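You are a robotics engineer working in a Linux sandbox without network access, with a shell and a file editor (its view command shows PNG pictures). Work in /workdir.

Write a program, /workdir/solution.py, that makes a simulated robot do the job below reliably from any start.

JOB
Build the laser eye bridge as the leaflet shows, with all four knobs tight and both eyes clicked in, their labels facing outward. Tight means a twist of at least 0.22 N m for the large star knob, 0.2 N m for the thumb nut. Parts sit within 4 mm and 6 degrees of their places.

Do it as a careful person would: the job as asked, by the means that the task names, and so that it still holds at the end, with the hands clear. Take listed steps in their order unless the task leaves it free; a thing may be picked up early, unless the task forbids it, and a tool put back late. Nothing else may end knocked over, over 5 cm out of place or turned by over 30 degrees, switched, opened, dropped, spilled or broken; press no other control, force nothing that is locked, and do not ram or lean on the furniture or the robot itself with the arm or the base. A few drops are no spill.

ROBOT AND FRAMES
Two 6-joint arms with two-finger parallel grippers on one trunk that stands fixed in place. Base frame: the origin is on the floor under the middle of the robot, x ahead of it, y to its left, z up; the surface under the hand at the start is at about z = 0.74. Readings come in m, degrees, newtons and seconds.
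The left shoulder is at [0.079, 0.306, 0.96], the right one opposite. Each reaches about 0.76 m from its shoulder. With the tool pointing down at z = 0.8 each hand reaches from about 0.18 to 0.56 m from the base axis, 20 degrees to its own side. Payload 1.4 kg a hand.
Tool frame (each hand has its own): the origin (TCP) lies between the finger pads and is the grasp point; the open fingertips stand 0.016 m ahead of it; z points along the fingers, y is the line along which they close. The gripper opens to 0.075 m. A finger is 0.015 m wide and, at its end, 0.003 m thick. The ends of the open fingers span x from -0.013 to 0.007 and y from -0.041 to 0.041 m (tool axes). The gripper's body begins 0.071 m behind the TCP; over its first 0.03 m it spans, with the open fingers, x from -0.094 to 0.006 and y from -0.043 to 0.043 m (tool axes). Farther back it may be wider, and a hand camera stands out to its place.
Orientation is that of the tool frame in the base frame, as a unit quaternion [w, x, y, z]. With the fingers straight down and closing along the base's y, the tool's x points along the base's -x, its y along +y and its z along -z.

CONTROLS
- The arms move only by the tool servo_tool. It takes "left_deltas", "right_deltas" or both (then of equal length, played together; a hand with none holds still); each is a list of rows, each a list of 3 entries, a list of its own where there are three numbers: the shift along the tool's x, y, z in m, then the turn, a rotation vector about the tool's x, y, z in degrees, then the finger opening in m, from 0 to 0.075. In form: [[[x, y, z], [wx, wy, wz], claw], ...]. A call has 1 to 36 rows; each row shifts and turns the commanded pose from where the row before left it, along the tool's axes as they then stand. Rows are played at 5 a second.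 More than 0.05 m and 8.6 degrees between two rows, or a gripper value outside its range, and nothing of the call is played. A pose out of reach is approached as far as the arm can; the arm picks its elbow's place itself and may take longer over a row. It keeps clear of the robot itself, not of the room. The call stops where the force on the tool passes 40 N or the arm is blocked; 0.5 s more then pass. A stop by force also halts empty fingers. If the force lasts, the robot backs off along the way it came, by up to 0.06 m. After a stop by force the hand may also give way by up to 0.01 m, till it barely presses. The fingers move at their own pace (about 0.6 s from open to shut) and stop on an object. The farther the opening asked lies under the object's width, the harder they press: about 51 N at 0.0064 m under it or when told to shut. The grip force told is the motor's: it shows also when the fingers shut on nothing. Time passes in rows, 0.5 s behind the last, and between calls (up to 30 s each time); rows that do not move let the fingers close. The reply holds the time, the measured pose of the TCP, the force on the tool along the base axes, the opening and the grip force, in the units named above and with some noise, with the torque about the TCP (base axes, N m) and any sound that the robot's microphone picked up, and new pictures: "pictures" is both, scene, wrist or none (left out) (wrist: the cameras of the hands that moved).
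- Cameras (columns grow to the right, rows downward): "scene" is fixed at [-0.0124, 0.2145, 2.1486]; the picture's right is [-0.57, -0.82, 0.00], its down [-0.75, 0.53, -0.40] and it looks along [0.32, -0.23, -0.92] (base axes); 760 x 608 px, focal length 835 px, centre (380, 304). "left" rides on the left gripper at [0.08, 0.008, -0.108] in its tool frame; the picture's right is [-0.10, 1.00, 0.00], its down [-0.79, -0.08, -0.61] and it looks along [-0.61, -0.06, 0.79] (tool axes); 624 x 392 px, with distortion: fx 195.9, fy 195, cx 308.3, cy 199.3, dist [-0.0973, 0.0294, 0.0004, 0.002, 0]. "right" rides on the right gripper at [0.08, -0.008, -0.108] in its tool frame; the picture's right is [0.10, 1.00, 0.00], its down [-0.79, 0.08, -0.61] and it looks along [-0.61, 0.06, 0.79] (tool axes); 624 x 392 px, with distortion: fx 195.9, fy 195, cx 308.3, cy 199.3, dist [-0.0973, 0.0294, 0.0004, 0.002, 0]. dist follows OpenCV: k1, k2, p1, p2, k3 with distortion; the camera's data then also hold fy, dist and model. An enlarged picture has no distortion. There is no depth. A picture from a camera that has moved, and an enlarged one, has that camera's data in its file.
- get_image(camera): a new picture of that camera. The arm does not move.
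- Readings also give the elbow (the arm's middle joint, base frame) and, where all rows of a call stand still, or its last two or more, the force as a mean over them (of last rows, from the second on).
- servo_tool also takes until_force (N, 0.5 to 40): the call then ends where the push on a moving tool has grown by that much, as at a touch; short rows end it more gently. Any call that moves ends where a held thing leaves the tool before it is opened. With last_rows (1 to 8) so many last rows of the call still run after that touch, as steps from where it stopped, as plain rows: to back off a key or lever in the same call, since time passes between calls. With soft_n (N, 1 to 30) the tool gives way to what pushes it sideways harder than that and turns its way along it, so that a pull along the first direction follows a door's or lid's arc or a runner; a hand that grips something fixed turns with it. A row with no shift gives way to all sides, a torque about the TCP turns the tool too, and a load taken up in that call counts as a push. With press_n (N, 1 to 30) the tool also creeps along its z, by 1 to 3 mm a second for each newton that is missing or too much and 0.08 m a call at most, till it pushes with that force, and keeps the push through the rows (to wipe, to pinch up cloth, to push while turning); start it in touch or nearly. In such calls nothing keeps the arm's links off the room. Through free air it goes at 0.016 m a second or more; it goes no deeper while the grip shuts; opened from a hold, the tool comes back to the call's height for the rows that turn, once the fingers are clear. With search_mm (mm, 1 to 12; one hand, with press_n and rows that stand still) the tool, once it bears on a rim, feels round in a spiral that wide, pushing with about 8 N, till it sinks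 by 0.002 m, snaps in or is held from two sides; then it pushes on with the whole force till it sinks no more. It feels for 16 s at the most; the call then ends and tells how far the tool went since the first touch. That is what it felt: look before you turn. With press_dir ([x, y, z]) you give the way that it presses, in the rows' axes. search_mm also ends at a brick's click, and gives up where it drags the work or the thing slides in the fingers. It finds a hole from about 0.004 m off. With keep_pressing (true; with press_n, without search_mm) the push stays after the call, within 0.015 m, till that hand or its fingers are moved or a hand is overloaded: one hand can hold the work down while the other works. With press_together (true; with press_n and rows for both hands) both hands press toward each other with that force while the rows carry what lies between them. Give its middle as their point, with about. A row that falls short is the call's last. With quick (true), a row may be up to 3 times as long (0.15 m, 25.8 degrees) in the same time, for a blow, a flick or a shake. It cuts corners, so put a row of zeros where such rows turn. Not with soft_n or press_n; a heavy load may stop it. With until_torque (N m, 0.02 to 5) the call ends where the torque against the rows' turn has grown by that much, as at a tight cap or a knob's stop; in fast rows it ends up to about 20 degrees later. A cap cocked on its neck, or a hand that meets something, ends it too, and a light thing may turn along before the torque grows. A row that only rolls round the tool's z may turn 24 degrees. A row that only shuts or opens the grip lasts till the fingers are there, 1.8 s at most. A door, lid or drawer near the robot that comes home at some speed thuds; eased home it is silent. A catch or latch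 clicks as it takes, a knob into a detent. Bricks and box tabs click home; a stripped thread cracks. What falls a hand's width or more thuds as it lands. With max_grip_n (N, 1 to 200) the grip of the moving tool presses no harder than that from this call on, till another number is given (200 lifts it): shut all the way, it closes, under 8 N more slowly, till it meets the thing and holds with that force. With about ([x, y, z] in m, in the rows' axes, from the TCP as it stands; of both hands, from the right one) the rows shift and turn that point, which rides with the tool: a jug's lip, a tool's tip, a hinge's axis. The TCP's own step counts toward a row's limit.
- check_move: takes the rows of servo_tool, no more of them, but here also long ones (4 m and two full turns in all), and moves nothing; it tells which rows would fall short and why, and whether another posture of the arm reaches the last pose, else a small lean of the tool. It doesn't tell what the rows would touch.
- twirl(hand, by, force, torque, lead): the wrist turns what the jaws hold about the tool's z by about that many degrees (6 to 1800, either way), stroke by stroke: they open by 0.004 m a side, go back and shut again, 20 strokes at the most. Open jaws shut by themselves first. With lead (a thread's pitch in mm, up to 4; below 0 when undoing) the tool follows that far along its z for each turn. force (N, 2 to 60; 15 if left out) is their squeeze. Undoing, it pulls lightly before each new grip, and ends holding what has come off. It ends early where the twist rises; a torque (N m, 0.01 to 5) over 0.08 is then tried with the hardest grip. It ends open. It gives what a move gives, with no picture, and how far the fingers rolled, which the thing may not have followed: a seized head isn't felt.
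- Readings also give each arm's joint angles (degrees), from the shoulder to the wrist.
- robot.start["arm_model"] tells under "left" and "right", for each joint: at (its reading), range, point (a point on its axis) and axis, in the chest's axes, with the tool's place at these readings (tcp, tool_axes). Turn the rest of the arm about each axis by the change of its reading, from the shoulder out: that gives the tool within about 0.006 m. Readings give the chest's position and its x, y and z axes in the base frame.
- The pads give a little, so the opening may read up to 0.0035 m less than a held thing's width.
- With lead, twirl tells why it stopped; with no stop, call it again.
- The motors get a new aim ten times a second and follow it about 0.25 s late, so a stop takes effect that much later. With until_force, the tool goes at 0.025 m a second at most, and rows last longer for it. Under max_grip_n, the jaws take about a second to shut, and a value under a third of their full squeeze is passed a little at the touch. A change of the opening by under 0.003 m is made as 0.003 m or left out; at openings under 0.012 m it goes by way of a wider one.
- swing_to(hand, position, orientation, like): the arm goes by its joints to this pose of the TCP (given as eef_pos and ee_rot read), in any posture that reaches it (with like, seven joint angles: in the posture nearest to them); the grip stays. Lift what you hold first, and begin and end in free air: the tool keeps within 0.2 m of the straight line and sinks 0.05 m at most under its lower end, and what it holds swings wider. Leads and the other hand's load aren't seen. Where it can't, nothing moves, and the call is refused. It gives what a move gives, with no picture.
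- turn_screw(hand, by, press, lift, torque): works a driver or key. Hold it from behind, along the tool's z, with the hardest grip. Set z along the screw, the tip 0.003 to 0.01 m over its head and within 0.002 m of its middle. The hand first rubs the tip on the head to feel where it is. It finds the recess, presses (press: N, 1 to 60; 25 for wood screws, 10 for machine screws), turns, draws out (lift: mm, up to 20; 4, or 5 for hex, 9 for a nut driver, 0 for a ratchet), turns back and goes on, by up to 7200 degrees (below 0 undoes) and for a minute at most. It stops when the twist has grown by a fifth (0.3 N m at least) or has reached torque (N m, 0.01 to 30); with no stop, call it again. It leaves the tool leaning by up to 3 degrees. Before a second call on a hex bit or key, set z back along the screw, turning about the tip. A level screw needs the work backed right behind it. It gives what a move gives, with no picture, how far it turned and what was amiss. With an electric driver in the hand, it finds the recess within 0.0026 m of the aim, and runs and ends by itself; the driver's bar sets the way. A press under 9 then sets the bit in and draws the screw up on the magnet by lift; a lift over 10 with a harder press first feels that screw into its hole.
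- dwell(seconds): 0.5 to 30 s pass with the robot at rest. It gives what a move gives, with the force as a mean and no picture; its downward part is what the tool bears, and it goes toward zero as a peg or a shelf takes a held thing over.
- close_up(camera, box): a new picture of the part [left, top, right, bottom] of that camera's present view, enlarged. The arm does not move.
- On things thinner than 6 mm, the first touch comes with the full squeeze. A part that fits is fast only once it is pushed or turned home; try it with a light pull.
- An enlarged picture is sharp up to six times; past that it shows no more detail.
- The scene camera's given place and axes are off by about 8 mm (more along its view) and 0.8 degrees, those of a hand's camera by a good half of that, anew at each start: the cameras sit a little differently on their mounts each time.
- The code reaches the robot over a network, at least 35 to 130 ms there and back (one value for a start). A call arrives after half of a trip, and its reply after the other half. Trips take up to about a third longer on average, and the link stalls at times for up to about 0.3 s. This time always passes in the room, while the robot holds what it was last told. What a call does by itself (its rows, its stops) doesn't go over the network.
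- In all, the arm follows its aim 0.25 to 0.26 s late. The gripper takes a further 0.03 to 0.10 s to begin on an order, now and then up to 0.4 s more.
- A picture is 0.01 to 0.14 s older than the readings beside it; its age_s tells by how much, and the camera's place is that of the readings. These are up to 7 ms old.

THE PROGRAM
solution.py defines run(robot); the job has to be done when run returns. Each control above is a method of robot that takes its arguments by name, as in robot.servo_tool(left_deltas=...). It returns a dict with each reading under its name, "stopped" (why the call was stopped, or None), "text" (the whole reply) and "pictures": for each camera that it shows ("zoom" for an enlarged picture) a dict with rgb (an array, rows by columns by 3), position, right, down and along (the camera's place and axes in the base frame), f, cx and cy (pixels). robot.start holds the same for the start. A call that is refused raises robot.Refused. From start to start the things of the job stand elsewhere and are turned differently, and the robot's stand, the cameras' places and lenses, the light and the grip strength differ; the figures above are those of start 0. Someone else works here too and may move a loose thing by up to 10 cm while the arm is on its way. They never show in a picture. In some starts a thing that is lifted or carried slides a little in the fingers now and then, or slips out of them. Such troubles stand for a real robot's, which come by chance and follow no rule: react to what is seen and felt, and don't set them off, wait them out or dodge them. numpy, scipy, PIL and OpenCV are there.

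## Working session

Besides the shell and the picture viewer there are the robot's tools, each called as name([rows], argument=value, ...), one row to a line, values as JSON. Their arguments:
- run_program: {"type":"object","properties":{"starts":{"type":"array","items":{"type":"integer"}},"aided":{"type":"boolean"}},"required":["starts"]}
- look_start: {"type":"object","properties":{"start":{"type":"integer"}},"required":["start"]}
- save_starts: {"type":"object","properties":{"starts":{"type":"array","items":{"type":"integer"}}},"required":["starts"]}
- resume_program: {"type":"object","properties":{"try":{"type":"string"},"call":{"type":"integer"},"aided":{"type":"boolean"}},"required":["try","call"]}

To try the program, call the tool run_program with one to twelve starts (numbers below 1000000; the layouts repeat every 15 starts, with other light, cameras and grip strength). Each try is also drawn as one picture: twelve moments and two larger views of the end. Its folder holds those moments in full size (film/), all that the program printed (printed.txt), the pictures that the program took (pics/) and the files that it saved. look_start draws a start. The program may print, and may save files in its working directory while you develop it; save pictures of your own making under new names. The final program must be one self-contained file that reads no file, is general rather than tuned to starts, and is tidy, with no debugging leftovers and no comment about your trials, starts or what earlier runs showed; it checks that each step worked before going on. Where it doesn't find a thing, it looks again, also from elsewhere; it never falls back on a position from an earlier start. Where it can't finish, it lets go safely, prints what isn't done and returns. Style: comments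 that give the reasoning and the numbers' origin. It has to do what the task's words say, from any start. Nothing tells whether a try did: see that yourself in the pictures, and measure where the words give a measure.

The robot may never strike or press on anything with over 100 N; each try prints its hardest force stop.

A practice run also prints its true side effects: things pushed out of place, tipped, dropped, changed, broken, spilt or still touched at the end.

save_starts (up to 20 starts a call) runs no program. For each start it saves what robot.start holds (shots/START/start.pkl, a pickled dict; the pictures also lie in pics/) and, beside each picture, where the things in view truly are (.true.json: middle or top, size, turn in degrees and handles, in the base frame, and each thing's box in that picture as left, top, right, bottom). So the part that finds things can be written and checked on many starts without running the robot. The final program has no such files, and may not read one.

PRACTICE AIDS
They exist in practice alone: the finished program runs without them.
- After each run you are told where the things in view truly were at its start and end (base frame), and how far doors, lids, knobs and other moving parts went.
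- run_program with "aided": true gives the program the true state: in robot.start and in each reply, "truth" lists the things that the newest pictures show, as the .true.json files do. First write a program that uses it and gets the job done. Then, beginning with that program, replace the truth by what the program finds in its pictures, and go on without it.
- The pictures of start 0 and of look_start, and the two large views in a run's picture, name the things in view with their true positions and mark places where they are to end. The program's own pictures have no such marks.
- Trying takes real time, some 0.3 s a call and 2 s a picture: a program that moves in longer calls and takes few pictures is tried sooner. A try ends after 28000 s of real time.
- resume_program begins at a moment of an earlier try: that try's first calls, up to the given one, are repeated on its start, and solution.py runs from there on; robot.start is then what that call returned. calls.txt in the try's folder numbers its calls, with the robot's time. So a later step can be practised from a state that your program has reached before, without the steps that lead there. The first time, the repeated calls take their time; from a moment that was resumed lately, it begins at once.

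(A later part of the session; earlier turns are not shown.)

```bash
cd /workdir; cat src/40_arm.py; cat dev/log.py dev/hooks.py dev/r4.py dev/mk.sh dev/mis.sh dev/lg.sh dev/at.py dev/C.py dev/ed.py
```

```text
# ----------------------------------------------------------------------------------------------
# An arm: its calibration, its camera, and motion that allows for soft, sticky joints
# ----------------------------------------------------------------------------------------------

OPEN = 0.075
# From pushing on the table and from the lag of the readings behind the command.
STIFFNESS = np.array([80., 80., 80., 10., 10., 10.])                    # N m a radian
FRICTION = np.array([0.22, 0.7, 0.45, 0.35, 0.4, 0.3]) * DEG            # how far a command leads a moving joint
SCATTER = np.array([0.08, 0.12, 0.2, 0.15, 0.12, 0.12]) * DEG           # how far off a nudged joint stops
TEAMS = np.array(list(itertools.product((0, 1), repeat=6)))[1:]         # all choices of joints
# The unknowns of a calibration: name, usual values, and how much they may differ from these.
ERRORS = (("zero", np.zeros(6), np.array([1, 1, 1, 3, 3, 2]) * DEG),
          ("root", np.zeros(6), spread([10, 10, 5], 0.7)),
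          ("mount", np.zeros(6), spread(6, 0.4)),
          ("play", np.array([0.15, 0.04, 0.01, 0.01, 0.04, 0.04]) * DEG, np.array([3, 2, 1, 1, 2, 2]) * DEG / 100),
          ("droop", np.array([0, 0.15, 0, 0.2, 0.25, 0]) * DEG, np.array([0.001, 2, 2, 2, 1.5, 0.001]) * DEG / 10))


class Calibration:
    """Where an arm and its camera truly are, given its readings.

    Besides an offset of each joint, the whole arm seems shifted and tilted at its root. Seen against
    the base, that error fades as the arm stretches, as if no joint gave more than 8 degrees to it.
    """

    def __init__(self, shoulder, camera, x):
        self.x, self.shoulder = x, frame(p=shoulder)
        self.zero, self.root, mount, self.play, self.droop = (usual + part * size for (_, usual, size), part
                                                              in zip(ERRORS, x.reshape(-1, 6)))
        self.mount = camera @ pose_of(mount)

    def angles(self, links):
        q = links + self.zero
        q = q + self.droop * gravity_load(q)
        tip, J = levers(q)
        error = np.concatenate([self.root[:3] + np.cross(self.root[3:], tip), self.root[3:] + 0 * tip], -1)
        more = np.linalg.solve(J @ np.swapaxes(J, -1, -2) + 2e-4 * np.eye(6), J @ error[..., None])[..., 0]
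        return q + more / np.maximum(np.abs(more).max(-1, keepdims=True) / (8 * DEG), 1)

    def tool(self, links):
        return self.shoulder @ chain(self.angles(links))[3]

    def links(self, T, rounds=4):
        """The inverse of `tool`. Each round leaves about a tenth of the error."""
        angles = joints_for(inverse(self.shoulder) @ T)
        links, reached = angles - self.zero, angles[..., 2] > ELBOW_STRAIGHT + DEG
        for _ in range(rounds):
            links[reached] += angles[reached] - self.angles(links[reached])
        return links


class Arm:
    """`links` are the joint readings less the gears' play; all paths are given in these."""

    def __init__(self, robot, name):
        self.robot, self.name, self.side = robot, name, 1 if name == "left" else -1
        model = robot.start["arm_model"][name]
        self.shoulder = np.array([*model["point"][0][:2], robot.start["chest position"][2] + model["point"][1][2]])
        self.q = self.from_degrees(model["at"])
        self.camera = inverse(self.read_pose(self.q)) @ given_pose(robot.start["pictures"][name])
        self.calibrate(np.zeros(6 * len(ERRORS)))
        self.centres, self.radii, self.opens = hand_balls(self.side)
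        self.slack = np.zeros(6)            # where each gear stands in its play, -1 to 1
        self.sag = np.zeros(6)              # the lead that each joint needs beyond friction and known load
        self.sent, self.aim = self.q.copy(), self.q.copy()       # the command, and the links it is to give
        self.band = FRICTION + self.true.play
        self.width = robot.start[name + "_width"]
        self.opening = min(self.width, OPEN)
        self.reply, self.lens = robot.start, View(robot.start["pictures"][name], name, np.eye(4))
        self.held, self.in_hand = None, None
        self.home = self.true.links(shift(0.24, 0.53 * self.side, 0.99) @ pointing(45 * DEG * self.side, 10 * DEG))

    def calibrate(self, x):
        self.true = Calibration(self.shoulder, self.camera, x)

    def from_degrees(self, readings):
        """The seven readings (one of them a dummy) as the angles of `chain`; the left arm is mirrored."""
        signs = np.array([-self.side, 1, 1, 1, -self.side, -self.side])
        return (np.array(readings, float)[[0, 1, 3, 4, 5, 6]] - [0, 0, 0, 0, 90, 0]) * signs * DEG

    def read_pose(self, q):
        return frame(p=self.shoulder) @ chain(q)[3]

    @property
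    def links(self):
        return self.q - self.true.play * self.slack

    @property
    def tool(self):
        return self.true.tool(self.links)

    @property
    def camera_pose(self):
        return self.tool @ self.true.mount

    @property
    def twist(self):
        """The torque that resists a clockwise turn about the upright."""
        return self.reply[self.name + "_moment"][2]

    @property
    def load(self):
        """Points on the held thing, in the tool frame."""
        return place(self.in_hand, self.held.kind.balls) if self.held else None

    def sees(self, tools, points, width):
        """For each tool pose: which points its camera shows, well inside the picture and past the fingers."""
        local = (points - tools[:, None, :3, 3]) @ tools[:, :3, :3]
        x, y, z = np.moveaxis(place(inverse(self.true.mount), local), -1, 0)
        hidden = hand_shape(width).hides(local.reshape(-1, 3), self.true.mount[:3, 3]).reshape(x.shape)
        return (np.abs(x) < 1.3 * z) & (np.abs(y) < 0.9 * z) & ~hidden

    def balls(self, links, width, load=None):
        """Centres and radii of balls that fill hand and forearm, and the points of a load in the tool frame."""
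        elbow, end, wrist, tool = chain(self.true.angles(links))
        width = np.broadcast_to(width, links.shape[:-1])
        hand = self.centres + self.opens[:, None] * width[..., None, None] * Y
        if load is not None:
            hand = np.concatenate([hand, np.broadcast_to(load, hand.shape[:-2] + load.shape)], -2)
        hand = hand @ np.swapaxes(tool[..., :3, :3], -1, -2) + tool[..., None, :3, 3]
        motor = wrist[..., :3, 3] - 0.065 * wrist[..., :3, 0]
        arm = np.stack([motor] + [end + (elbow - end) * t for t in np.linspace(0, 1, 6)], -2)
        radii = np.r_[np.full(7, 0.042), self.radii, np.zeros(0 if load is None else len(load))]
        return self.shoulder + np.concatenate([arm, hand], -2), radii

    def all_balls(self):
        """The whole arm as it stands."""
        centres, radii = self.balls(self.links, self.width)
        upper = np.linspace(centres[6], self.shoulder - 0.06 * UP, 8)
        return np.vstack([centres, upper]), np.r_[radii, np.full(8, 0.06)]

    # -- readings ------------------------------------------------------------------------------

    def refine(self, q, pose, T, sigma):
        """Joint readings are rounded to 0.1 degrees; a pose read with them is finer."""
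        J = jacobian(pose, q) / sigma[:, None]
        return q + np.linalg.solve(J.T @ J + np.eye(6) / (0.04 * DEG) ** 2, J.T @ (difference(T, pose(q)) / sigma))

    def take(self, reply, passed=()):
        """Takes in the readings of a reply. `passed` are the readings expected on the way there."""
        self.reply, before = reply, self.q
        w, *xyz = reply[self.name + "_ee_rot"]
        T = frame(Rotation.from_quat([*xyz, w]).as_matrix(), reply[self.name + "_eef_pos"])
        self.q = self.refine(self.from_degrees(reply[self.name + "_joint angles"]), self.read_pose, T, spread(0.1, 0.05))
        self.width = reply[self.name + "_width"]
        moved = np.where(np.abs(self.q - before) > 0.04 * DEG, self.q - before, 0)
        self.slack = np.clip(self.slack + moved / np.maximum(self.true.play, 1e-4), -1, 1)
        for q in passed:
            self.slack = np.where(np.abs(self.q - q) > 0.6 * DEG, np.sign(self.q - q), self.slack)

    def view(self, picture):
        self.q = self.refine(self.q, lambda q: self.read_pose(q) @ self.camera, given_pose(picture), spread(0.1, 0.01))
        view = View(picture, self.name, self.camera_pose)
        view.paint(view.mask, hand_shape(self.width), self.tool, 0.5 * MM)
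        return view

    # -- motion --------------------------------------------------------------------------------

    def swing(self, q):
        """A move by the joints. Afterwards the commanded pose, which no reading tells, is known."""
        T = self.read_pose(q)
        x, y, z, w = Rotation.from_matrix(T[:3, :3]).as_quat()
        before = self.q
        try:
            reply = self.robot.swing_to(hand=self.name, position=T[:3, 3].tolist(), orientation=[w, x, y, z])
        except self.robot.Refused as refusal:
            raise Mishap("the %s hand cannot swing: %s" % (self.name, refusal))
        self.take(reply, [before])
        self.sent, self.aim = q.copy(), self.links

    def take_stock(self):
        """In free air, a lead of the command that friction cannot explain has to be sag."""
        self.aim = self.links
        lead = self.sent - self.aim - self.bearing(self.aim)
        self.sag = np.clip(self.sag, lead - 1.5 * self.band, lead + 1.5 * self.band)

    def lead_for(self, links, force, point):
        """How far the command has to lead the links for a point of the tool to exert a force."""
        return jacobian(lambda q: chain(q + self.true.zero)[3] @ frame(p=point), links)[:3].T @ force / STIFFNESS

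    def bearing(self, links):
        """The lead that bears the weight of what the hand holds."""
        if not self.held:
            return np.zeros(6)
        return self.lead_for(links, self.held.kind.weight * UP, place(self.in_hand, self.held.kind.middle))

    def rows_to(self, start, end, opening, quick):
        """Rows that lead the command from one set of joint angles to another."""
        limit = 3 if quick else 1
        for count in itertools.count(1):
            poses = chain(np.linspace(start, end, count + 1))[3]
            steps = vector_of(inverse(poses[:-1]) @ poses[1:])
            if length(steps[:, :3]).max() < 0.049 * limit and length(steps[:, 3:]).max() < 8.5 * DEG * limit:
                return [[step[:3].tolist(), (step[3:] / DEG).tolist(), float(opening)] for step in steps]

    def follow(self, path, opening=None, free=True, rest=1, push=0., **options):
        """Drives the links along a path, a row for each entry, and tells why it was stopped, if it was.

        The command of a moving joint is at the front edge of its dead band, that of a resting joint
        in the middle, where the robot's own rounding of the pose does not stir it. `push` is a further
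        lead. A path that is not `free` may touch things, so its lag tells nothing about the joints.
        """
        path = np.reshape(path, (-1, 6))
        openings = np.broadcast_to(self.opening if opening is None else opening, len(path))
        before, passed = self.links, np.vstack([self.aim, path[:-1]])
        ways = np.sign(path - passed) * (np.abs(path - passed) > 0.003 * DEG)
        rows = []
        for links, way, more, self.opening in zip(path, ways, np.broadcast_to(push, path.shape), openings):
            command = links + self.band * way + self.bearing(links) + self.sag + more
            rows += self.rows_to(self.sent, command, self.opening, options.get("quick"))
            self.sent, self.aim = command, links
        rows += [[[0, 0, 0], [0, 0, 0], float(self.opening)]] * rest
        for first in range(0, len(rows), 36):
            reply = self.robot.servo_tool(**{self.name + "_deltas": rows[first:first + 36]}, **options)
            if reply["stopped"]:
                self.take(reply)
                self.sent, self.aim = self.q.copy(), self.links
                self.swing(self.q)
                return reply["stopped"]
        self.take(reply, passed + self.true.play * self.slack)
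        if free:
            if np.abs(self.aim - self.links).max() > 8 * DEG:
                self.swing(self.q)
                return "it fell short of its aim"
            self.learn(ways[-1], self.links - before)

    def learn(self, way, moved):
        """Corrects the leads: where a joint has moved, the command is at the edge of its dead band."""
        lag = self.aim - self.links
        stirred = (way == 0) * np.sign(moved) * (np.abs(moved) > 0.1 * DEG)
        surprise = lag * np.abs(way) + (lag * np.abs(stirred) - self.band * stirred)
        self.sag = self.sag + surprise * np.where(np.abs(moved) > 0.04 * DEG, 0.3, 0.8)
        self.band = np.clip(self.band + 0.08 * surprise * (way + stirred), 0.4 * FRICTION, 2 * FRICTION)
        self.take_stock()

    def paced(self, corners, pace=1.):
        """A path through joint-space corners, 35 mm or 7 degrees a row, that eases in and out."""
        fine = np.vstack([np.linspace(a, b, 8, endpoint=False) for a, b in zip(corners, corners[1:])] + [corners[-1]])
        poses = chain(fine)[3]
        steps = vector_of(inverse(poses[:-1]) @ poses[1:])
        effort = np.max([length(steps[:, :3]) / 0.035, length(steps[:, 3:]) / (7 * DEG),
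                         np.abs(np.diff(fine, axis=0)).max(1) / (7 * DEG)], 0) / pace
        clock = np.r_[0, np.cumsum(effort + 1e-9)]
        count = int(np.ceil(clock[-1] + 1.5))
        speeds = np.minimum(np.minimum(0.5 * np.arange(1, count + 1), 0.12 * 3. ** np.minimum(np.arange(count), 3)[::-1]), 1)
        marks = np.cumsum(speeds) / speeds.sum() * clock[-1]
        return np.stack([np.interp(marks, clock, joint) for joint in fine.T], 1)

    def straight(self, T, pace=0.3):
        """The path on which the tool goes straight to T."""
        start = self.true.tool(self.aim)
        way = difference(T, start)
        share = np.linspace(0, 1, 2 + int(length(way[:3]) / 0.006 + length(way[3:]) / (3 * DEG)))[:, None]
        poses = frame(p=share * way[:3]) @ about(start[:3, 3], pose_of(share * np.r_[0, 0, 0, way[3:]])) @ start
        links = self.true.links(poses[1:])
        if room(links).min() < -3.5 * DEG:
            raise Mishap("a pose is out of reach")
        return self.paced(np.vstack([self.aim, links]), pace)

    def line(self, T, pace=0.3, **options):
        stopped = self.follow(self.straight(T, pace), **options)
        if stopped:
            raise Mishap("the %s hand was stopped: %s" % (self.name, stopped))

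    def settle(self, goal, tolerance, point=np.eye(4), rounds=10):
        """Nudges `point`, a frame on the tool, till it is within `tolerance` of goal.

        Every joint that moves may stop a little off, so as few as will do are used.
        """
        for _ in range(rounds):
            error = difference(goal, self.tool @ point) / tolerance
            if np.abs(error).max() < 1:
                return True
            J = jacobian(lambda links: self.true.tool(links) @ point, self.links) / tolerance[:, None]
< truncated lines 275-277 >
...or[:, None])[..., 0]
            expected = (error - steps @ J.T) ** 2 + TEAMS @ (J * SCATTER).T ** 2
            self.nudge(steps[(expected ** 2).sum(1).argmin()])
        return np.abs(difference(goal, self.tool @ point) / tolerance).max() < 1

    def nudge(self, step, shares=(1,), **options):
        self.aim = self.links
        stopped = self.follow(self.aim + np.outer(shares, step), **options)
        if stopped:
            raise Mishap("the %s hand was stopped: %s" % (self.name, stopped))

    def bear_down(self, tools, force, **options):
        """Leads the tool through poses while the fingers push straight down; tells why it was stopped, if it was."""
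        path = self.true.links(np.array(tools))
        push = [self.lead_for(links, -each * UP, PINCH) for links, each in zip(path, np.broadcast_to(force, len(path)))]
        return self.follow(path, free=False, rest=2, push=push, **options)

    def dip(self, point):
        """The turn of the shoulder that lowers a frame on the tool, for each metre."""
        return np.array([0, -1 / jacobian(lambda links: self.true.tool(links) @ point, self.links)[2, 1], 0, 0, 0, 0])

    def relax(self):
        """Takes the command back to where the links are, so that the hand pushes on nothing."""
        self.nudge(np.zeros(6), [0], free=False)

    def grip(self, opening, **options):
        self.opening = opening
        self.take(self.robot.servo_tool(**{self.name + "_deltas": [[[0, 0, 0], [0, 0, 0], float(opening)]] * 2}, **options))


Dev.v=1
@wrap(globals(),'steady_fit')
def _(f,shape,T,views,sigma,**k):
    r=f(shape,T,views,sigma,**k)
    if Dev.v>1:
        n=[snap(v,[(shape,r.T)],'%s %.2f'%(NAMES.get(id(shape),'seat'),r.quality),k.get('others',())) for v in views]
        dump(n[0],views,shape=shape,T=T,sigma=sigma,k=k,r=r.T)
        log('    fit',NAMES.get(id(shape),'seat'),'q %.2f n %d'%(r.quality,r.support),ds(difference(r.T,T)),'pic',n[0])
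    return r
@wrap(Arm,'settle')
def _(f,self,goal,tol,point=np.eye(4),**k):
    c=Dev.calls;e=difference(goal,self.tool@point);r=f(self,goal,tol,point,**k);log('   settle',ds(e),'->',ds(difference(goal,self.tool@point)),r,Dev.calls-c);return r
@wrap(Arm,'line')
def _(f,self,T,*a,**k):
    r=f(self,T,*a,**k);log('   line',k.get('free',''),'err',ds(difference(T,self.tool)),'F',self.reply[self.name+'_contact_force'],'sag',self.sag/DEG);return r
@wrap(Arm,'grip')
def _(f,self,o,**k):
    T=self.tool;f(self,o,**k)
    if Dev.v>1: log('   grip %.1f -> %.1f'%(o/MM,self.width/MM),self.reply[self.name+'_finger_force'],'moved',ds(difference(self.tool,T)))
@wrap(Bench,'go')
def _(f,self,arm,goal,*a,**k):
    t=Dev.simt;f(self,arm,goal,*a,**k)
    if Dev.v>1: log('  go',arm.name,(goal/DEG).round(),'err',(arm.links-goal)/DEG,'%.0fs'%(Dev.simt-t))
@wrap(Handling,'pick')
def _(f,self,th,c):
    log('PICK',th.kind.name,th.middle/MM,c.arm.name,'cost %.1f tilt %.0f open %.0f'%(c.cost,np.arccos(-c.tool[2,2])/DEG,c.opening/MM),'pinch',place(inverse(th.T)@c.tool,PINCH)/MM);T=th.T
    r=f(self,th,c);log('  picked',r,'moved',ds(difference(th.T,T)),'in hand pinch',place(inverse(c.arm.in_hand),PINCH)/MM if r else '');return r
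@wrap(Handling,'put_down')
def _(f,self,arm,T):
    th=arm.held;log('PUT',th.kind.name,ps(T));f(self,arm,T);log('  put',th in self.bench.things,ds(difference(th.T,T)))
@wrap(Joining,'measure')
def _(f,self,arm,seat,copy):
    h=f(self,arm,seat,copy);m=frame(p=seat.marks.mean(0));log('  measure: part-home',ds(difference(arm.tool@arm.in_hand@m,h@m)),'depth %.1f'%(seat.depth/MM),'seat-nominal',ds(difference(h@m,self.bench.all_of(BASE)[0].T@seat.local@copy@m)));return h
@wrap(Joining,'gauge')
def _(f,self,arm,seat,th,home):
    r=f(self,arm,seat,th,home);log('  gauge',seat.kind.name,r and '%.1f'%(r/MM),ds(difference(th.T,home)));return r
@wrap(Joining,'feel')
def _(f,self,arm,seat,home):
    T=arm.tool;r=f(self,arm,seat,home);log('  feel',ds(difference(arm.tool@arm.in_hand,T@arm.in_hand)));return r
@wrap(Joining,'slide')
def _(f,self,arm,start,stops):
    r=f(self,arm,start,stops);log('  slide travel',length(np.diff(r,axis=0))/MM,truth(arm) if len(stops)==3 else '');return r
@wrap(Handling,'votes')
def _(f,self,th,T,view):
    r=f(self,th,T,view)
    if th.kind.markings:
        n=snap(view,[(th.kind.shape,T)],'votes %s'%r);c=[]
        for pose in T@th.kind.flips:
            for m in th.kind.markings:
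                P=place(pose,m.points);ok=(view.shows(P)&(unit(view.T[:3,3]-P)@pose[:3,:3]@m.normal>.3)).all(0)
                if ok.mean()>.3: a,b=np.log(view.sample(view.project(P[:,ok])[0]).mean(1)+5);c.append('%.2f/%.2f'%((a-b)@m.tint,m.least))
        log('  votes',th.kind.name,r,*c,'pic',n)
    return r
@wrap(Survey,'scan')
def _(f,self,cam,*a,**k):
    old=list(self.bench.things);f(self,cam,*a,**k);new=self.bench.things
    log('  scan',cam.name,*['-%s %s'%(t.kind.name,(t.middle/MM).round()) for t in old if t not in new],*['+%s %s up%s'%(t.kind.name,(t.middle/MM).round(),t.T[2,:3].round(1)) for t in new if t not in old])
@wrap(Arm,'bear_down')
def _(f,self,tools,force,**k):
    r=f(self,tools,force,**k);log('   bear %.1f'%force,'err',ds(difference(self.tool,tools[-1])),'F',self.reply[self.name+'_contact_force'],'tw',self.twist,'w %.1f'%(self.width/MM),r or '');return r
@wrap(Screwing,'wrench')
def _(f,self,th):
    r=f(self,th);log('SCREW',th.kind.name,r[0].name,'tilt %.0f stroke %.0f'%(np.arccos(-r[1][2,2])/DEG,r[2]/DEG));return r
def truth(arm):
    if 'truth' not in Dev.spy.start or not arm.held: return ''
    r=Dev.spy.get_image(camera=arm.name);c=place(arm.tool@arm.in_hand,arm.held.kind.middle)
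    t=min(r.get('truth',[]),key=lambda t:length(np.array(t.get('centre',[0,0,0]))-c),default=None)
    return t and 'TRUE %s %s yaw %s tilt %s'%(t['name'],t['centre'],t.get('yaw'),t.get('tilt'))
@wrap(Job,'advance')
def _(f,self,seat):
    checkpoint(self,seat.kind.name+(' held' if self.holder() else ''));return f(self,seat)
_print=print
def print(*a,**k):
    if 'file' in k: _print(*a,**k)
    else: log('PRINT',*a)
def begin(robot):
    if STATE: return restore(robot,STATE)
    Dev.spy=Spy(robot);job=Job(Dev.spy);job.get_ready()
    for t in sorted(job.bench.things,key=lambda t:t.kind.name): log(t.kind.name,t.middle/MM,ps(t.T))
    return job
_click=Joining.click
def _c(arm):
    r=_click(arm);log('  CLICK',r);return r
Joining.click=staticmethod(_c)
@wrap(Arm,'take')
def _(f,self,reply,*a):
    f(self,reply,*a)
    extra=[k for k in reply if not k.startswith(('left','right','chest','stopped')) and k not in('time_s','stopped','text','pictures','truth')]
    if extra: log('  EXTRA',{k:str(reply[k])[:150] for k in extra})
# ---- dev hooks ----
import pickle,time,os,sys,traceback
np.set_printoptions(suppress=True,precision=2,linewidth=200)
class Dev: n=0;calls=0;t0=time.time();bench=None;simt=0;save=True
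def log(*a): print('[%d c%d %.0fs]'%(Dev.simt,Dev.calls,time.time()-Dev.t0),*a,flush=True,file=LOG)
LOG=open('log.txt','a') if os.path.exists('solution.py') and os.getcwd()!='/workdir' else sys.stdout
def oops(): traceback.print_exc(file=LOG);LOG.flush();sys.stdout.write(traceback.format_exc().splitlines()[-1]+'\n')
def ps(T): return '(%s | %s)'%(' '.join('%.1f'%v for v in T[:3,3]/MM),' '.join('%.1f'%v for v in Rotation.from_matrix(T[:3,:3]).as_euler('ZYX')/DEG))
def ds(d): return '[%s | %s]'%(' '.join('%.2f'%v for v in d[:3]/MM),' '.join('%.2f'%v for v in d[3:]/DEG))
def snap(view,items,label,others=()):
    Dev.n+=1
    im=view.image.clip(0,255).astype(np.uint8).copy()
    for k,(sh,T) in enumerate(items):
        for p in outline(sh,T,view,others,6).pixels: cv2.circle(im,tuple(np.round(p*16).astype(int).tolist()),14,((255,255,0),(0,255,255),(255,0,255))[k%3],-1,cv2.LINE_AA,4)
    if view.camera!='scene': im=im[::-1,::-1].copy()
    cv2.putText(im,'%d c%d %s'%(Dev.n,Dev.calls,label),(3,14),0,0.5,(255,255,255),1,cv2.LINE_AA)
    cv2.imwrite('d%04d.jpg'%Dev.n,im[:,:,::-1],[1,88]);return Dev.n
class Spy:
    def __init__(s,robot): s.r=robot;s.start=robot.start;s.Refused=robot.Refused
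    def __getattr__(s,n):
        f=getattr(s.__dict__['r'],n)
        def g(**k):
            Dev.calls+=1;r=f(**k);Dev.simt=r.get('time_s',Dev.simt)
            if r.get('stopped'): log('STOPPED',n,r['stopped'])
            for l in r.get('text','').split('\n'):
                if 'sound' in l or 'heard' in l: log('SOUND',l)
            return r
        return g
def wrap(owner,name):
    def deco(g):
        f=getattr(owner,name) if not isinstance(owner,dict) else owner[name]
        h=lambda *a,**k:g(f,*a,**k)
        if isinstance(owner,dict): owner[name]=h
        else: setattr(owner,name,h)
    return deco
NAMES={id(v.shape):v.name for v in list(globals().values()) if isinstance(v,Kind)}
import io,base64,zlib
KINDS={v.name:v for v in list(globals().values()) if isinstance(v,Kind)}
class Pk(pickle.Pickler):
    def persistent_id(s,o):
        if isinstance(o,Kind): return ('k',o.name)
        if isinstance(o,Spy): return ('r',0)
        if isinstance(o,np.ndarray) and o.size>20000: return ('z',o.shape,str(o.dtype))
        if isinstance(o,dict) and 'time_s' in o: return ('n',0)
        if isinstance(o,type) and o.__name__ in globals() and globals()[o.__name__] is o and o.__module__ not in('collections','scipy.spatial._qhull'): return ('c',o.__name__)
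class Un(pickle.Unpickler):
    def persistent_load(s,p):
        return {'k':lambda:KINDS[p[1]],'r':lambda:Dev.spy,'s':lambda:KINDS[p[1]].shape,'z':lambda:np.zeros(p[1],p[2]),'n':lambda:None,'c':lambda:globals()[p[1]]}[p[0]]()
def checkpoint(job,label=''):
    f=io.BytesIO();Pk(f).dump((job.bench,[(s.thing,s.done) for s in job.seats],Dev.calls,Dev.n,Dev.simt));open('ck%04d.bin'%Dev.calls,'wb').write(zlib.compress(f.getvalue()));log('=== checkpoint',Dev.calls,label)
def restore(robot,b64):
    Dev.spy=Spy(robot);bench,th,Dev.calls,Dev.n,Dev.simt=Un(io.BytesIO(zlib.decompress(base64.b64decode(b64)))).load()
    job=Job.__new__(Job);job.bench=bench;job.survey=Survey(bench);job.hands=[c for c in globals().values() if isinstance(c,type) and issubclass(c,Handling)][-1](bench);job.seats=leaflet_steps()
    for s,t in zip(job.seats,th):
        if isinstance(t,tuple): s.thing,s.done=t;continue
        s.thing=t;s.done=t is not None
        if t is not None and s.kind is not SPACER: t.T[:3,3]=(bench.all_of(BASE)[0].T@s.local)[:3,3]
        elif t is not None: t.T=bench.all_of(BASE)[0].T@s.local
    for t in bench.things: t.__dict__.setdefault('sure',not(t.loose and t.kind.markings))
    for a in bench.arms: a.reply=robot.start;a.calibrate(a.true.x)
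    return job
STATE=None

import copy as _copy
def dump(n,views,**k):
    V=[]
    for v in views:
        w=_copy.copy(v);w.image=w.mask=w.grains=None;V.append((w,cv2.imencode('.jpg',v.image.astype(np.uint8),[1,97,cv2.IMWRITE_JPEG_SAMPLING_FACTOR,cv2.IMWRITE_JPEG_SAMPLING_FACTOR_444])[1].tobytes(),cv2.imencode('.png',v.mask)[1].tobytes()))
    class P2(Pk):
        def persistent_id(s,o):
            if isinstance(o,Shape) and id(o) in NAMES: return ('s',NAMES[id(o)])
            return None if isinstance(o,np.ndarray) else Pk.persistent_id(s,o)
    P2(open('f%04d.bin'%n,'wb')).dump(dict(views=V,**k))
TRIES=18
def run(robot):
    job=None
    try:
        job=begin(robot);Dev.v=2
        for seat in job.seats[:UPTO]: job.fill(seat)
    except Exception: oops()
    if job:
        checkpoint(job,'end');sys.stdout.write('done %d\n'%sum(s.done for s in job.seats))
        try: job.stand_clear()
        except Exception: oops()
#!/bin/bash
# usage: [UPTO=n] mk.sh dev/rX.py [checkpoint file]; builds /workdir/solution.py from src + dev hooks
cd /workdir; cat src/*.py dev/hooks.py dev/log.py "$1" > solution.py; echo "UPTO=${UPTO:-14}" >> solution.py
[ -n "$2" ] && echo "STATE='$(base64 -w0 $2)'" >> solution.py
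python -c "import solution"
#!/bin/bash
# mishaps per run
for d in /workdir/runs/$1*; do echo "== ${d##*/} $(tail -1 $d/printed.txt)"; grep -E "PRINT|STOPPED|SOUND|picked False|scan [a-z]+ [-+]|Error|GiveUp" $d/log.txt | grep -v "torque grew\|raise " | sed -E 's/^\[([0-9]+) (c[0-9]+) [0-9]+s\] +/\2 /; s/PRINT Step not done, as //; s/; trying again.//; s/; the commanded.*//; s/ +/ /g; s/in hand pinch//' | awk -v from=${2:-75} '{c=substr($1,2)+0; if(c>0&&c<from)next; k=$0; sub(/^c[0-9]+ /,"",k); if(k==p){n++}else{if(p!="")print l (n>1?" x" n:""); l=substr($0,1,150);p=k;n=1}} END{print l (n>1?" x" n:"")}'; done
#!/bin/bash
# lg.sh RUN [level] [from-pattern]
f=$(ls -d /workdir/runs/$1*|head -1)/log.txt
case ${2:-0} in 0) P='fit |grip |  go |line |settle |bear |checkpoint|measure|picked True|^  [A-Z ]';; 1) P='fit |grip |  go |line |settle |^  [A-Z ]';; 2) P='fit |^  [A-Z ]';; *) P='^  [A-Z ]';; esac
sed -n "/${3:-checkpoint}/,\$p" $f | grep -Ev "$P" | sed -E 's/^\[([0-9]+) (c[0-9]+) [0-9]+s\] +/\1 \2 /; s/ +/ /g' | cut -c1-170
# at.py RUN:call[:k] ... -> v.png of the debug pictures logged at these calls
import sys,re,glob,cv2,numpy as np
I=[]
for a in sys.argv[1:]:
    run,c,*k=a.split(':');d=glob.glob('/workdir/runs/%s*'%run.replace('_','_start'))[0];k=[int(x) for x in k]+[0,0]
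    L=[l for l in open(d+'/log.txt') if ' c%s '%c in l[:16] and ' pic ' in l];l=L[k[0]];print(a,re.sub(r'^\[.*?\] +','',l).strip())
    I.append(cv2.resize(cv2.imread('%s/d%04d.jpg'%(d,int(l.split()[-1])+k[1])),(624,392)))
c=3 if len(I)>4 else 2
while len(I)%c: I.append(0*I[0])
im=np.vstack([np.hstack(I[i:i+c]) for i in range(0,len(I),c)])
cv2.imwrite('/workdir/v.png',cv2.resize(im,None,fx=.8,fy=.8,interpolation=cv2.INTER_AREA))
exec(open('/workdir/dev/S.py').read())
_ps=ps
import os;os.chdir('/workdir')
exec(open('/workdir/dev/hooks.py').read())
class F2(Fake): Refused=Exception
def rdir(run): return glob.glob('/workdir/runs/%s*'%run)[0]
def load(run,ck): return restore(F2(0),base64.b64encode(open('%s/ck%04d.bin'%(rdir(run),ck),'rb').read()))
def fitdump(run,n):
    d=Un(io.BytesIO(open('%s/f%04d.bin'%(rdir(run),n),'rb').read())).load();V=[]
    for v,png,mask in d['views']:
        v.image=cv2.imdecode(np.frombuffer(png,np.uint8),1).astype(np.float32);v.mask=cv2.imdecode(np.frombuffer(mask,np.uint8),0);v.grains={};V.append(v)
    d['views']=V;return d
def show(ims,c=3,name='v.png'):
    I=[cv2.resize(i,(624,392),interpolation=cv2.INTER_AREA) for i in ims]
    while len(I)%c: I.append(0*I[0])
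    cv2.imwrite('/workdir/'+name,np.vstack([np.hstack(I[i:i+c]) for i in range(0,len(I),c)])[:,:,::-1])
def flip(v,im): return im if v.camera=='scene' else im[::-1,::-1]
def sub(f,a,b,n=1):
    f='/workdir/'+(f if '/' in f else __import__('glob').glob('/workdir/src/%s*'%f)[0][9:])
    s=open(f).read(); assert s.count(a)>=1,(f,a); assert n==0 or s.count(a)==1,('many',f,a); open(f,'w').write(s.replace(a,b))
def between(f,a,b,new):
    f='/workdir/'+(f if '/' in f else __import__('glob').glob('/workdir/src/%s*'%f)[0][9:])
    s=open(f).read(); i=s.index(a); j=s.index(b,i+1) if b else len(s); open(f,'w').write(s[:i]+new+s[j:])
```

```bash
cd /workdir; cat src/30_things.py
```

```text
# ----------------------------------------------------------------------------------------------
# The things, in millimetres, as measured on enlarged pictures. Each has its origin at the middle
# of its foot and stands as in the finished bridge: x along the bar, y away from the eyes, z up.
# ----------------------------------------------------------------------------------------------

SOCKET_X, STUD_X, FRAME_Y, POCKET_Y = 125., 45., -22.5, -22.5
PLATE_TOP, FRAME_TOP, SOCKET_FLOOR, SOCKET_TOP = 8., 12.8, 10., 35.9
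POST_FOOT, POST_BODY, POST_TOP = 27.2, 111., 154.
SPACER_TOP, BAR_TOP, BAR_STUD_TOP = 18., 16., 28.5
TAB_BOTTOM, TAB_TOP, POCKET_TOP, POCKET_FLOOR = 54.5, 58., 22.1, 3.

# The middle of a finger's rounded end, in the tool frame. A grasp puts this point on the part.
PINCH = np.array([-1.5, 0., 7.]) * MM


def base_shape():
    shape = Shape().mark(rectangle(319, 93.95, PLATE_TOP - 0.7, 0, -7.65), tint=(1, -0.7, 1), weight=0.5)
    shape.solid(np.vstack([rectangle(319, 93.6, z, 0, -7.53) for z in (0, PLATE_TOP - 0.9)]))
    shape.mark(rectangle(119.7, 15.7, PLATE_TOP, 0, 18.05), tint=DARK)                   # the name plate
    for x in (-SOCKET_X, SOCKET_X):
        shape.block(32, -16, 16, PLATE_TOP, SOCKET_TOP, x).mark(rectangle(15.15, 15.15, SOCKET_TOP, x), weight=0.5)
    outer = np.array([rectangle(149.8, 33.75, z, 0, FRAME_Y) for z in (PLATE_TOP, FRAME_TOP)])
    inner = np.array([rectangle(141.4, 25.3, PLATE_TOP, 0, FRAME_Y), rectangle(142.6, 27.2, FRAME_TOP, 0, FRAME_Y)])
    shape.loft(outer, crease=0, tint=DARK, solid=False)
    walls = unit(np.cross(UP, np.roll(inner[0], -1, 0) - inner[0]))
    shape.edges(inner[0], np.roll(inner[0], -1, 0), walls, -UP, 0, DARK)
    shape.edges(inner[1], np.roll(inner[1], -1, 0), walls, UP, 0, DARK, 0.4)
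    for i in range(4):
        shape.solid(np.vstack([outer[:, [i - 1, i]], inner[:, [i - 1, i]]]).reshape(-1, 3))
    return shape


def leaflet_shape():
    """An A3 board that leans back by 34 degrees."""
    back, high = 297 * np.sin(34 * DEG), 297 * np.cos(34 * DEG)
    face = np.array([[-210, 0, 0], [210, 0, 0], [210, back, high], [-210, back, high]])
    foot = rectangle(420, back, 0, 0, back / 2)
    return Shape().mark(face, unit([0, -high, back]), tint=(1, 1, 1)).solid(np.vstack([face, foot]))


def stud_shape(bottom, top):
    rings = [circle(7.6, bottom), circle(7.6, top - 1.5), circle(5.9, top)]
    return Shape().loft(rings, 0.3, [0], weight=0.7)


def post_shape():
    shape = stud_shape(POST_BODY, POST_TOP)
    shape.loft([circle(18.9, POST_FOOT), circle(18.9, POST_BODY - 0.5), circle(17.9, POST_BODY)], crease=0.3)
    return shape.loft([rectangle(side, side, z) for side, z in ((8.3, 0), (12, 1.9), (12, POST_FOOT))], skip=[2])


def bar_shape():
    shape = Shape().block(290, -8.9, 8.9, 0, BAR_TOP, crease=0.4)
    for side in (-1, 1):
        shape.mark(circle(9.5, BAR_TOP, side * SOCKET_X), tint=DARK, weight=0.6)
        shape.add(stud_shape(BAR_TOP, BAR_STUD_TOP), shift(side * STUD_X * MM))
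    return shape


def knob_shape(diameter, lobes, tint):
    """A head with six lobes and rounded edges on a bright collar."""
    steps = ((2.9, 14), (0.9, 14.45), (0, 15.45), (0, 24.55), (0.9, 25.55), (2.9, 26))
    shape = Shape().loft([circle(diameter - less, z, lobes=lobes, n=72) for less, z in steps], 0, tint=tint)
    return shape.loft([circle(18.9, 0), circle(18.9, 14)], 0, [1], weight=0.5)


def hanger_shape():
    shape = Shape().block(29.7, -13.35, 13.35, TAB_BOTTOM, TAB_TOP).mark(circle(9.9, TAB_TOP))
    shape.block(29.7, 9.7, 13.35, 43.2, TAB_BOTTOM, skip=[1])
    shape.block(29.7, -13.35, -9.6, POCKET_TOP, TAB_BOTTOM, skip=[0, 1])
    return shape.block(47.2, -35.6, -9.4, 0, POCKET_TOP).mark(rectangle(43.2, 20.2, POCKET_TOP, 0, POCKET_Y))


def eye_shape():
    rings = [rectangle(39.9 - less, 16.9 - less, z) for less, z in ((2.8, 0), (0, 1.4), (0, 48.6), (2.8, 50))]
    return Shape().loft(rings, 0.3, tint=DARK)


def finger_shape(side):
    """Rows: z, back edge, inner and outer face (from the pad's plane), in the tool frame."""
    rows = ((-51.4, -92, .55, 24), (-37.4, -58, .55, 18.2), (-23.4, -39, .55, 12.3), (-11.4, -28, .55, 7.5),
            (0.6, -20.7, .55, 5.5), (11.6, -11.2, .55, 3.5), (14.6, -5.5, .1, 2))
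    rings = [rectangle(5.4 - x, outer - inner, z, (5.4 + x) / 2, side * (inner + outer) / 2)
             for z, x, inner, outer in rows]
    shape = Shape().loft(rings, 0, [0], False, tint=DARK)
    for i in (0, 2, 4):
        shape.solid(np.vstack(rings[i:i + 3]))
    return shape.solid(np.vstack([rectangle(108, 27, z, -48, side * 13.5) for z in (-80, -51)]))


FINGERS = {side: finger_shape(side) for side in (-1, 1)}
PALM = Shape().solid(np.vstack([rectangle(100, 90, z, -42) for z in (-105, -60)]))


def hand_shape(width):
    shape = Shape().add(PALM, np.eye(4))
    for side, finger in FINGERS.items():
        shape.add(finger, shift(y=side * width / 2))
    return shape


def hand_balls(side):
    """Balls that fill the hand: x, y, z and radius, and how far each moves with the opening.

    Those away from the fingertips are a few millimetres too large, as errors of tilt count more there.
    """
    balls = []
    for z, radius, xs in ((14, 1.5, (4.5, -0.5, -5.5)), (10, 2, (4, -3, -10)), (4, 2.6, (3.5, -6, -15.5)),
                          (-3, 3.2, (3, -9, -20)), (-11, 4.2, (2, -11, -24)), (-20, 6, (1, -15, -31)),
                          (-30, 8.5, (-1, -21, -41)), (-42, 11.5, (-3, -26, -47, -66)),
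                          (-56, 14, (-5, -32, -59, -86)), (-71, 15, (-5, -33, -61, -89))):
        balls += [(x, sign * radius, z, radius, sign / 2) for x in xs for sign in (-1, 1)]
    balls += [(x, y, -80, 17, 0) for x in (-7, -34, -61, -88) for y in (-29, 0, 29)]          # palm
    balls += [(-44, 0, z, 35, 0) for z in (-105, -135, -165, -195)] + [(-86, 0, -97, 21, 0)]  # body
    balls += [(x, side * 5, -121, 9, 0) for x in (0, 17, 34, 51, 68)]                         # camera's stalk
    balls += [(86 + x, side * 8 + y, -117 + z, 6, 0)                                          # its cube
              for x, z in ((13, 2), (-2, 13), (-13, -2), (2, -13)) for y in (-9, 9)] + [(86, side * 8, -117, 14, 0)]
    balls = np.array(balls, float)
    return balls[:, :3] * MM, balls[:, 3] * MM, balls[:, 4]


class Obstacles:
    """Boxes, each with a pose, half sizes, a radius for its upright edges and a skin all round."""

    def __init__(self, rows=()):
        self.rows = list(rows)
        self.back = inverse(np.array([row[0] for row in self.rows]).reshape(-1, 4, 4)).astype(np.float32)
        self.sizes = np.array([row[1:] for row in self.rows], np.float32).reshape(-1, 5)

    def distances(self, points, pick=slice(None)):
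        back, sizes = self.back[pick], self.sizes[pick]
        flat = points.reshape(-1, 3).astype(np.float32)
        x, y, z = (np.abs(flat @ back[:, i, :3].T + back[:, i, 3]) - sizes[:, i] for i in range(3))
        side = np.hypot(np.maximum(x + sizes[:, 3], 0), np.maximum(y + sizes[:, 3], 0)) - sizes[:, 3]
        return (np.hypot(np.maximum(side, 0), np.maximum(z, 0)) - sizes[:, 4]).reshape(points.shape[:-1] + (-1,))

    def gap(self, centres, radii):
        """Least free space round each set of balls, counted up to 3 cm."""
        middle = centres.reshape(-1, 3).mean(0)
        near = self.distances(middle) < (length(centres - middle) + radii).max() + 0.03
        if not near.any():
            return np.full(centres.shape[:-2], 0.03)
        return np.minimum((self.distances(centres, near).min(-1) - radii).min(-1), 0.03)


class Kind:
    """What is known about a sort of thing.

    boxes:  (x, y, z0, z1, size in x, size in y, round) that hold it, for keeping clear
    copies: the turns that leave it the same
    grips:  (pinch point, closing direction, width, cost); the hand may come from any side round
            that direction. Costs count against a plain, firm grasp.
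    weight: in newtons, from how far the arm sags under it
    flips:  the axes of half turns that leave its outline the same, but move its `markings`
    """

    def __init__(self, name, colour, shape, boxes, copies=(np.eye(4),), grips=(), weight=0.3, flips=(), markings=()):
        self.name, self.colour, self.shape, self.copies = name, colour, shape, np.array(copies)
        self.weight, self.markings = weight, markings
        self.boxes = [(shift(x * MM, y * MM, (z0 + z1) / 2 * MM), a / 2 * MM, b / 2 * MM, (z1 - z0) / 2 * MM,
                       is_round * a / 2 * MM) for x, y, z0, z1, a, b, is_round in boxes]
        self.corners = np.vstack(shape.hulls)
        volumes = [a * b * c for _, a, b, c, _ in self.boxes]
        self.middle = np.average([box[0][:3, 3] for box in self.boxes], 0, volumes)
        self.radius = length(self.corners - self.middle).max()
        self.flips = np.array([np.eye(4)] + [about(self.middle, turn(axis, np.pi)) for axis in flips])
        self.balls = self.fill()
        self.rests = [self.resting(np.eye(4), (0, 0))]
        if grips:
            self.grasps, self.widths, self.costs = self.all_grasps(grips)
            self.rests = self.all_rests()
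            self.steady_rests = [T for T in self.rests if self.tipping_angle(T) > 12 * DEG]

    def obstacles(self, T, skin=0.):
        return [(T @ pose, a, b, c, radius, skin) for pose, a, b, c, radius in self.boxes]

    def fill(self):
        """Points on the thing's hull pieces, 12 mm apart at most."""
        points = []
        for pose, a, b, c, radius in self.boxes:
            steps = [np.linspace(-h, h, 2 + int(h / 0.006)) for h in (a, b, c)]
            grid = np.array(list(itertools.product(*steps)))
            if radius:
                grid[:, :2] = unit(grid[:, :2]) * np.minimum(length(grid[:, :2]), radius)[:, None]
            points.append(place(pose, grid))
        return np.vstack(points)

    def all_grasps(self, grips):
        """Tool poses in the thing's frame, every 5 degrees round each grip, where the hand has room."""
        centres, radii, opens = hand_balls(0)
        body, found = Obstacles(self.obstacles(np.eye(4))), []
        for point, axis, width, cost in grips:
            axis = unit(axis)
            x = unit(np.cross(axis, UP if abs(axis[2]) < 0.9 else [0, 1, 0]))
            start = frame(np.c_[x, axis, np.cross(x, axis)], np.array(point) * MM)
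            poses = start @ turn(1, np.arange(0, 360, 5) * DEG) @ frame(p=-PINCH)
            balls = centres + np.outer(opens * (width + 3) * MM, [0, 1, 0])
            free = body.gap(balls @ np.swapaxes(poses[:, :3, :3], 1, 2) + poses[:, None, :3, 3], radii) > 0
            found += [(pose, width * MM, cost) for pose in poses[free]]
        return (np.array(column) for column in zip(*found))

    def all_rests(self):
        """Poses in which it can lie on the table, with its middle over the origin."""
        hull, ups = ConvexHull(self.corners), []
        for corners, plane in zip(hull.points[hull.simplices], hull.equations):
            sides = np.cross(np.roll(corners, -1, 0) - corners, self.middle - corners) @ plane[:3]
            new = all((self.copies[:, :3, :3] @ up @ -plane[:3]).max() < 0.97 for up in ups)
            if new and (sides.min() > -1e-9 or sides.max() < 1e-9):
                ups.append(-plane[:3])
        return [self.resting(frame(Rotation.align_vectors([UP], [up])[0].as_matrix()), (0, 0))
                for up in sorted(ups, key=lambda up: -up[2])]

    def tipping_angle(self, T):
        corners, middle = place(T, self.corners), place(T, self.middle)
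        foot = ConvexHull(corners[corners[:, 2] < TABLE + 0.2 * MM, :2], qhull_options="QJ")
        return np.arctan2(-(foot.equations @ np.r_[middle[:2], 1]).max(), middle[2] - TABLE)

    def resting(self, T, xy):
        """On the table, turned as T and with its middle over xy."""
        R = T[:3, :3]
        return frame(R, np.r_[np.asarray(xy)[:2] - (R @ self.middle)[:2], TABLE - (self.corners @ R[2]).min()])

    def settled(self, T):
        """T without the errors of height and tilt, if it is near a way to rest on the table."""
        ups = np.array([R @ rest[2, :3] for rest in self.rests for R in self.copies[:, :3, :3]]) @ T[:3, :3].T
        tilt = Rotation.align_vectors([UP], [ups[ups[:, 2].argmax()]])[0]
        pose = self.resting(frame(tilt.as_matrix()) @ T, place(T, self.middle))
        return pose if tilt.magnitude() < 5 * DEG and length(pose[:3, 3] - T[:3, 3]) < 5 * MM else T

    def headings(self, T, step):
        """Turns about the upright, in steps, that make T look different."""
        alike = (self.copies[:, :3, :3] @ T[2, :3] @ T[2, :3] > 0.999).sum()
        return np.arange(0, 2 * np.pi / alike - 1e-6, step)


def turns(count):
    return turn(2, np.arange(count) * 2 * np.pi / count)


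def level_axis(degrees):
    return np.array([np.cos(degrees * DEG), np.sin(degrees * DEG), 0.])


def both_ways(grips):
    return [(point, sign * np.array(axis), width, cost) for point, axis, width, cost in grips for sign in (1, -1)]


def knob_kind(name, colour, diameter, lobes, flats, tint):
    return Kind(name, colour, knob_shape(diameter, lobes, tint),
                [(0, 0, 0, 14, 19, 19, True), (0, 0, 14, 26.5, flats + 1, flats + 1, True)], turns(6),
                [((0, 0, 21), Y, flats, 0), ((0, 0, 15), Y, flats, 1), ((0, 0, 20), X, diameter, 1.5),
                 ((0, 4, 20), X, diameter, 1.7), ((0, -4, 20), X, diameter, 1.7)])


def marking(pairs, normal, tint, least):
    return Marking(np.swapaxes(pairs, 0, 1) * MM, normal, np.array(tint), least)


X, Y = level_axis(0), level_axis(90)
# Pairs of points on a marking and beside it. Between them the logarithm of the colour changes
# along `tint`; the least change that counts is under half of what the pictures show.
Marking = namedtuple("Marking", "points normal tint least")
PATTERN = marking([((x, y, 15), (x, np.sign(y) * 10.3, 15)) for x in np.arange(-58, 59, 2.3) for y in (-5, -2, 2, 5)],
                  UP, (-1, 1, 0), 0.06)
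LABEL = marking([((x, -8.5, z), (x, -8.5, 50 - z)) for x in range(-10, 11, 4) for z in (32, 36, 40)], -Y, (0, 1, 0), 0.4)
WINDOW = marking([((x, y, 0), (np.sign(x) * 16.5, y, 0)) for x in (-9, -5, 5, 9) for y in (-2, -1, 0, 1, 2)],
                 -UP, (1, -0.5, -0.5), 0.15)
BASE = Kind("base", "grey", base_shape(),
            [(0, -7.5, 0, PLATE_TOP, 320, 94, False), (0, FRAME_Y, 0, FRAME_TOP, 150, 34, False)]
            + [(x, 0, 0, SOCKET_TOP, 32, 32, False) for x in (-SOCKET_X, SOCKET_X)]
            + [(x, y, 0, 13, 10, 10, True) for x in (-149, 149) for y in (-44, 29)])
# As an obstacle the leaning board is a stair of boxes.
LEAFLET = Kind("leaflet", "grey", leaflet_shape(),
               [(0, 85 + z / 3, z, z + 15, 424, 170 - z / 1.5, False) for z in range(0, 120, 15)]
               + [(0, 125, 120, 250, 424, 90, False)])
RACK_HOLES = [shift(x * MM, 0, 6 * MM) for x in (-30, 30)]
RACK = Kind("rack", "grey", Shape().block(120.5, -30.2, 30.2, 0, 31.3), [(0, 0, 0, 32, 121, 61, False)], turns(2))
# A pinch point 13 mm over the table keeps the fingertips 2 mm off it at any tilt. The strip is
# taken higher, to clear its frame. Grips off a round part's axis are for when it has fallen over.
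STRIP = Kind("reflector strip", "orange", Shape().block(140, -12.05, 12.05, 0, 15, crease=0.5, tint=(1, -0.3, -0.7)),
             [(0, 0, 0, 15, 140, 24, False)], turns(2),
             [((x, 0, z), Y, 24, abs(x) / 60 + extra) for x in (-55, -35, -18, 0, 18, 35, 55)
              for z, extra in ((16, 0), (13, 0.2), (2, 0.2))]
             + both_ways([((x, y, 7.5), UP, 15, 0.3) for x in (-50, 0, 50) for y in (-4, 4)]),
             flips=[0], markings=[PATTERN])
POST = Kind("post", "grey", post_shape(),
            [(0, 0, 0, POST_FOOT, 12, 12, False), (0, 0, POST_FOOT, POST_BODY, 19, 19, True),
             (0, 0, POST_BODY, POST_TOP, 8, 8, True)], turns(4),
            [(88 * UP + off * level_axis(a + 90), level_axis(a), 19, abs(off) / 4)
             for a in range(0, 90, 10) for off in (0, -4, 4)], 2.2)
SPACER = Kind("spacer", "blue",
              Shape().loft([circle(23, 0), circle(23, SPACER_TOP)], 0.5, tint=(-0.6, -0.4, 1))
              .mark(circle(9, SPACER_TOP), tint=DARK).mark(circle(9, 0)[::-1], -UP, tint=DARK),
              [(0, 0, 0, SPACER_TOP, 23, 23, True)],
              [*turns(36), *turns(36) @ about([0, 0, SPACER_TOP / 2 * MM], turn(0, np.pi))],
              [((0, 0, 13), Y, 23, 0), ((-3, 0, 11), Y, 23, 0.7), ((3, 0, 11), Y, 23, 0.7)])
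# The bar often lies across the arm's reach, where only its round studs can be gripped.
BAR = Kind("cross bar", "grey", bar_shape(),
           [(0, 0, 0, BAR_TOP, 290, 18, False)] + [(x, 0, BAR_TOP, BAR_STUD_TOP, 8, 8, True) for x in (-STUD_X, STUD_X)],
           turns(2),
           [((x, 0, 13), Y, 18, abs(x) / 25) for x in (-15, 0, 15)]
           + both_ways([((0, y, 8), UP, 16, 0.3) for y in (-4, 4)])
           + [((STUD_X, 0, BAR_TOP + 12), level_axis(a), 8, 1 + abs(np.sin(a * DEG))) for a in range(0, 360, 10)], 2.2)
STAR_KNOB = knob_kind("star knob", "grey", 37.9, 2.79, 35.2, DARK)
THUMB_NUT = knob_kind("thumb nut", "red", 26.74, 1.92, 24.2, (1, -1, -0.5))
HANGER = Kind("hanger", "grey", hanger_shape(),
              [(0, POCKET_Y, 0, POCKET_TOP, 47.2, 26.2, False), (0, -11.5, POCKET_TOP, TAB_TOP, 30, 4, False),
               (0, 0, TAB_BOTTOM, TAB_TOP, 30, 27, False), (0, 11.5, 43, TAB_TOP, 30, 4, False)],
              grips=both_ways([((0, -12, 59), X, 30, 0), ((0, -6, 53), X, 30, 0.2), ((0, 0, 54), Y, 27, 0.2)]
                              + [((0, y, z), X, 47.2, 0.4) for y, z in ((POCKET_Y, 14), (-17, 11), (-28, 11))]
                              + [((x, POCKET_Y, 12), Y, 26.2, 0.6) for x in (-22, 22)]))
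EYE = Kind("laser eye", "grey", eye_shape(), [(0, 0, 0, 50, 40, 17, False)],
           grips=both_ways([((0, y, z), X, 40, 0) for y in (-4.5, 4.5) for z in (7, 25, 43)]
                           + [((x, y, 25), UP, 50, 0.2) for y in (-4.5, 4.5) for x in (-13, 0, 13)]
                           + [((x, 0, z), Y, 17, 0.1) for x, z in ((0, 8), (0, 42), (-12, 25), (12, 25))]),
           flips=[0, 1, 2], markings=[LABEL, WINDOW])
```

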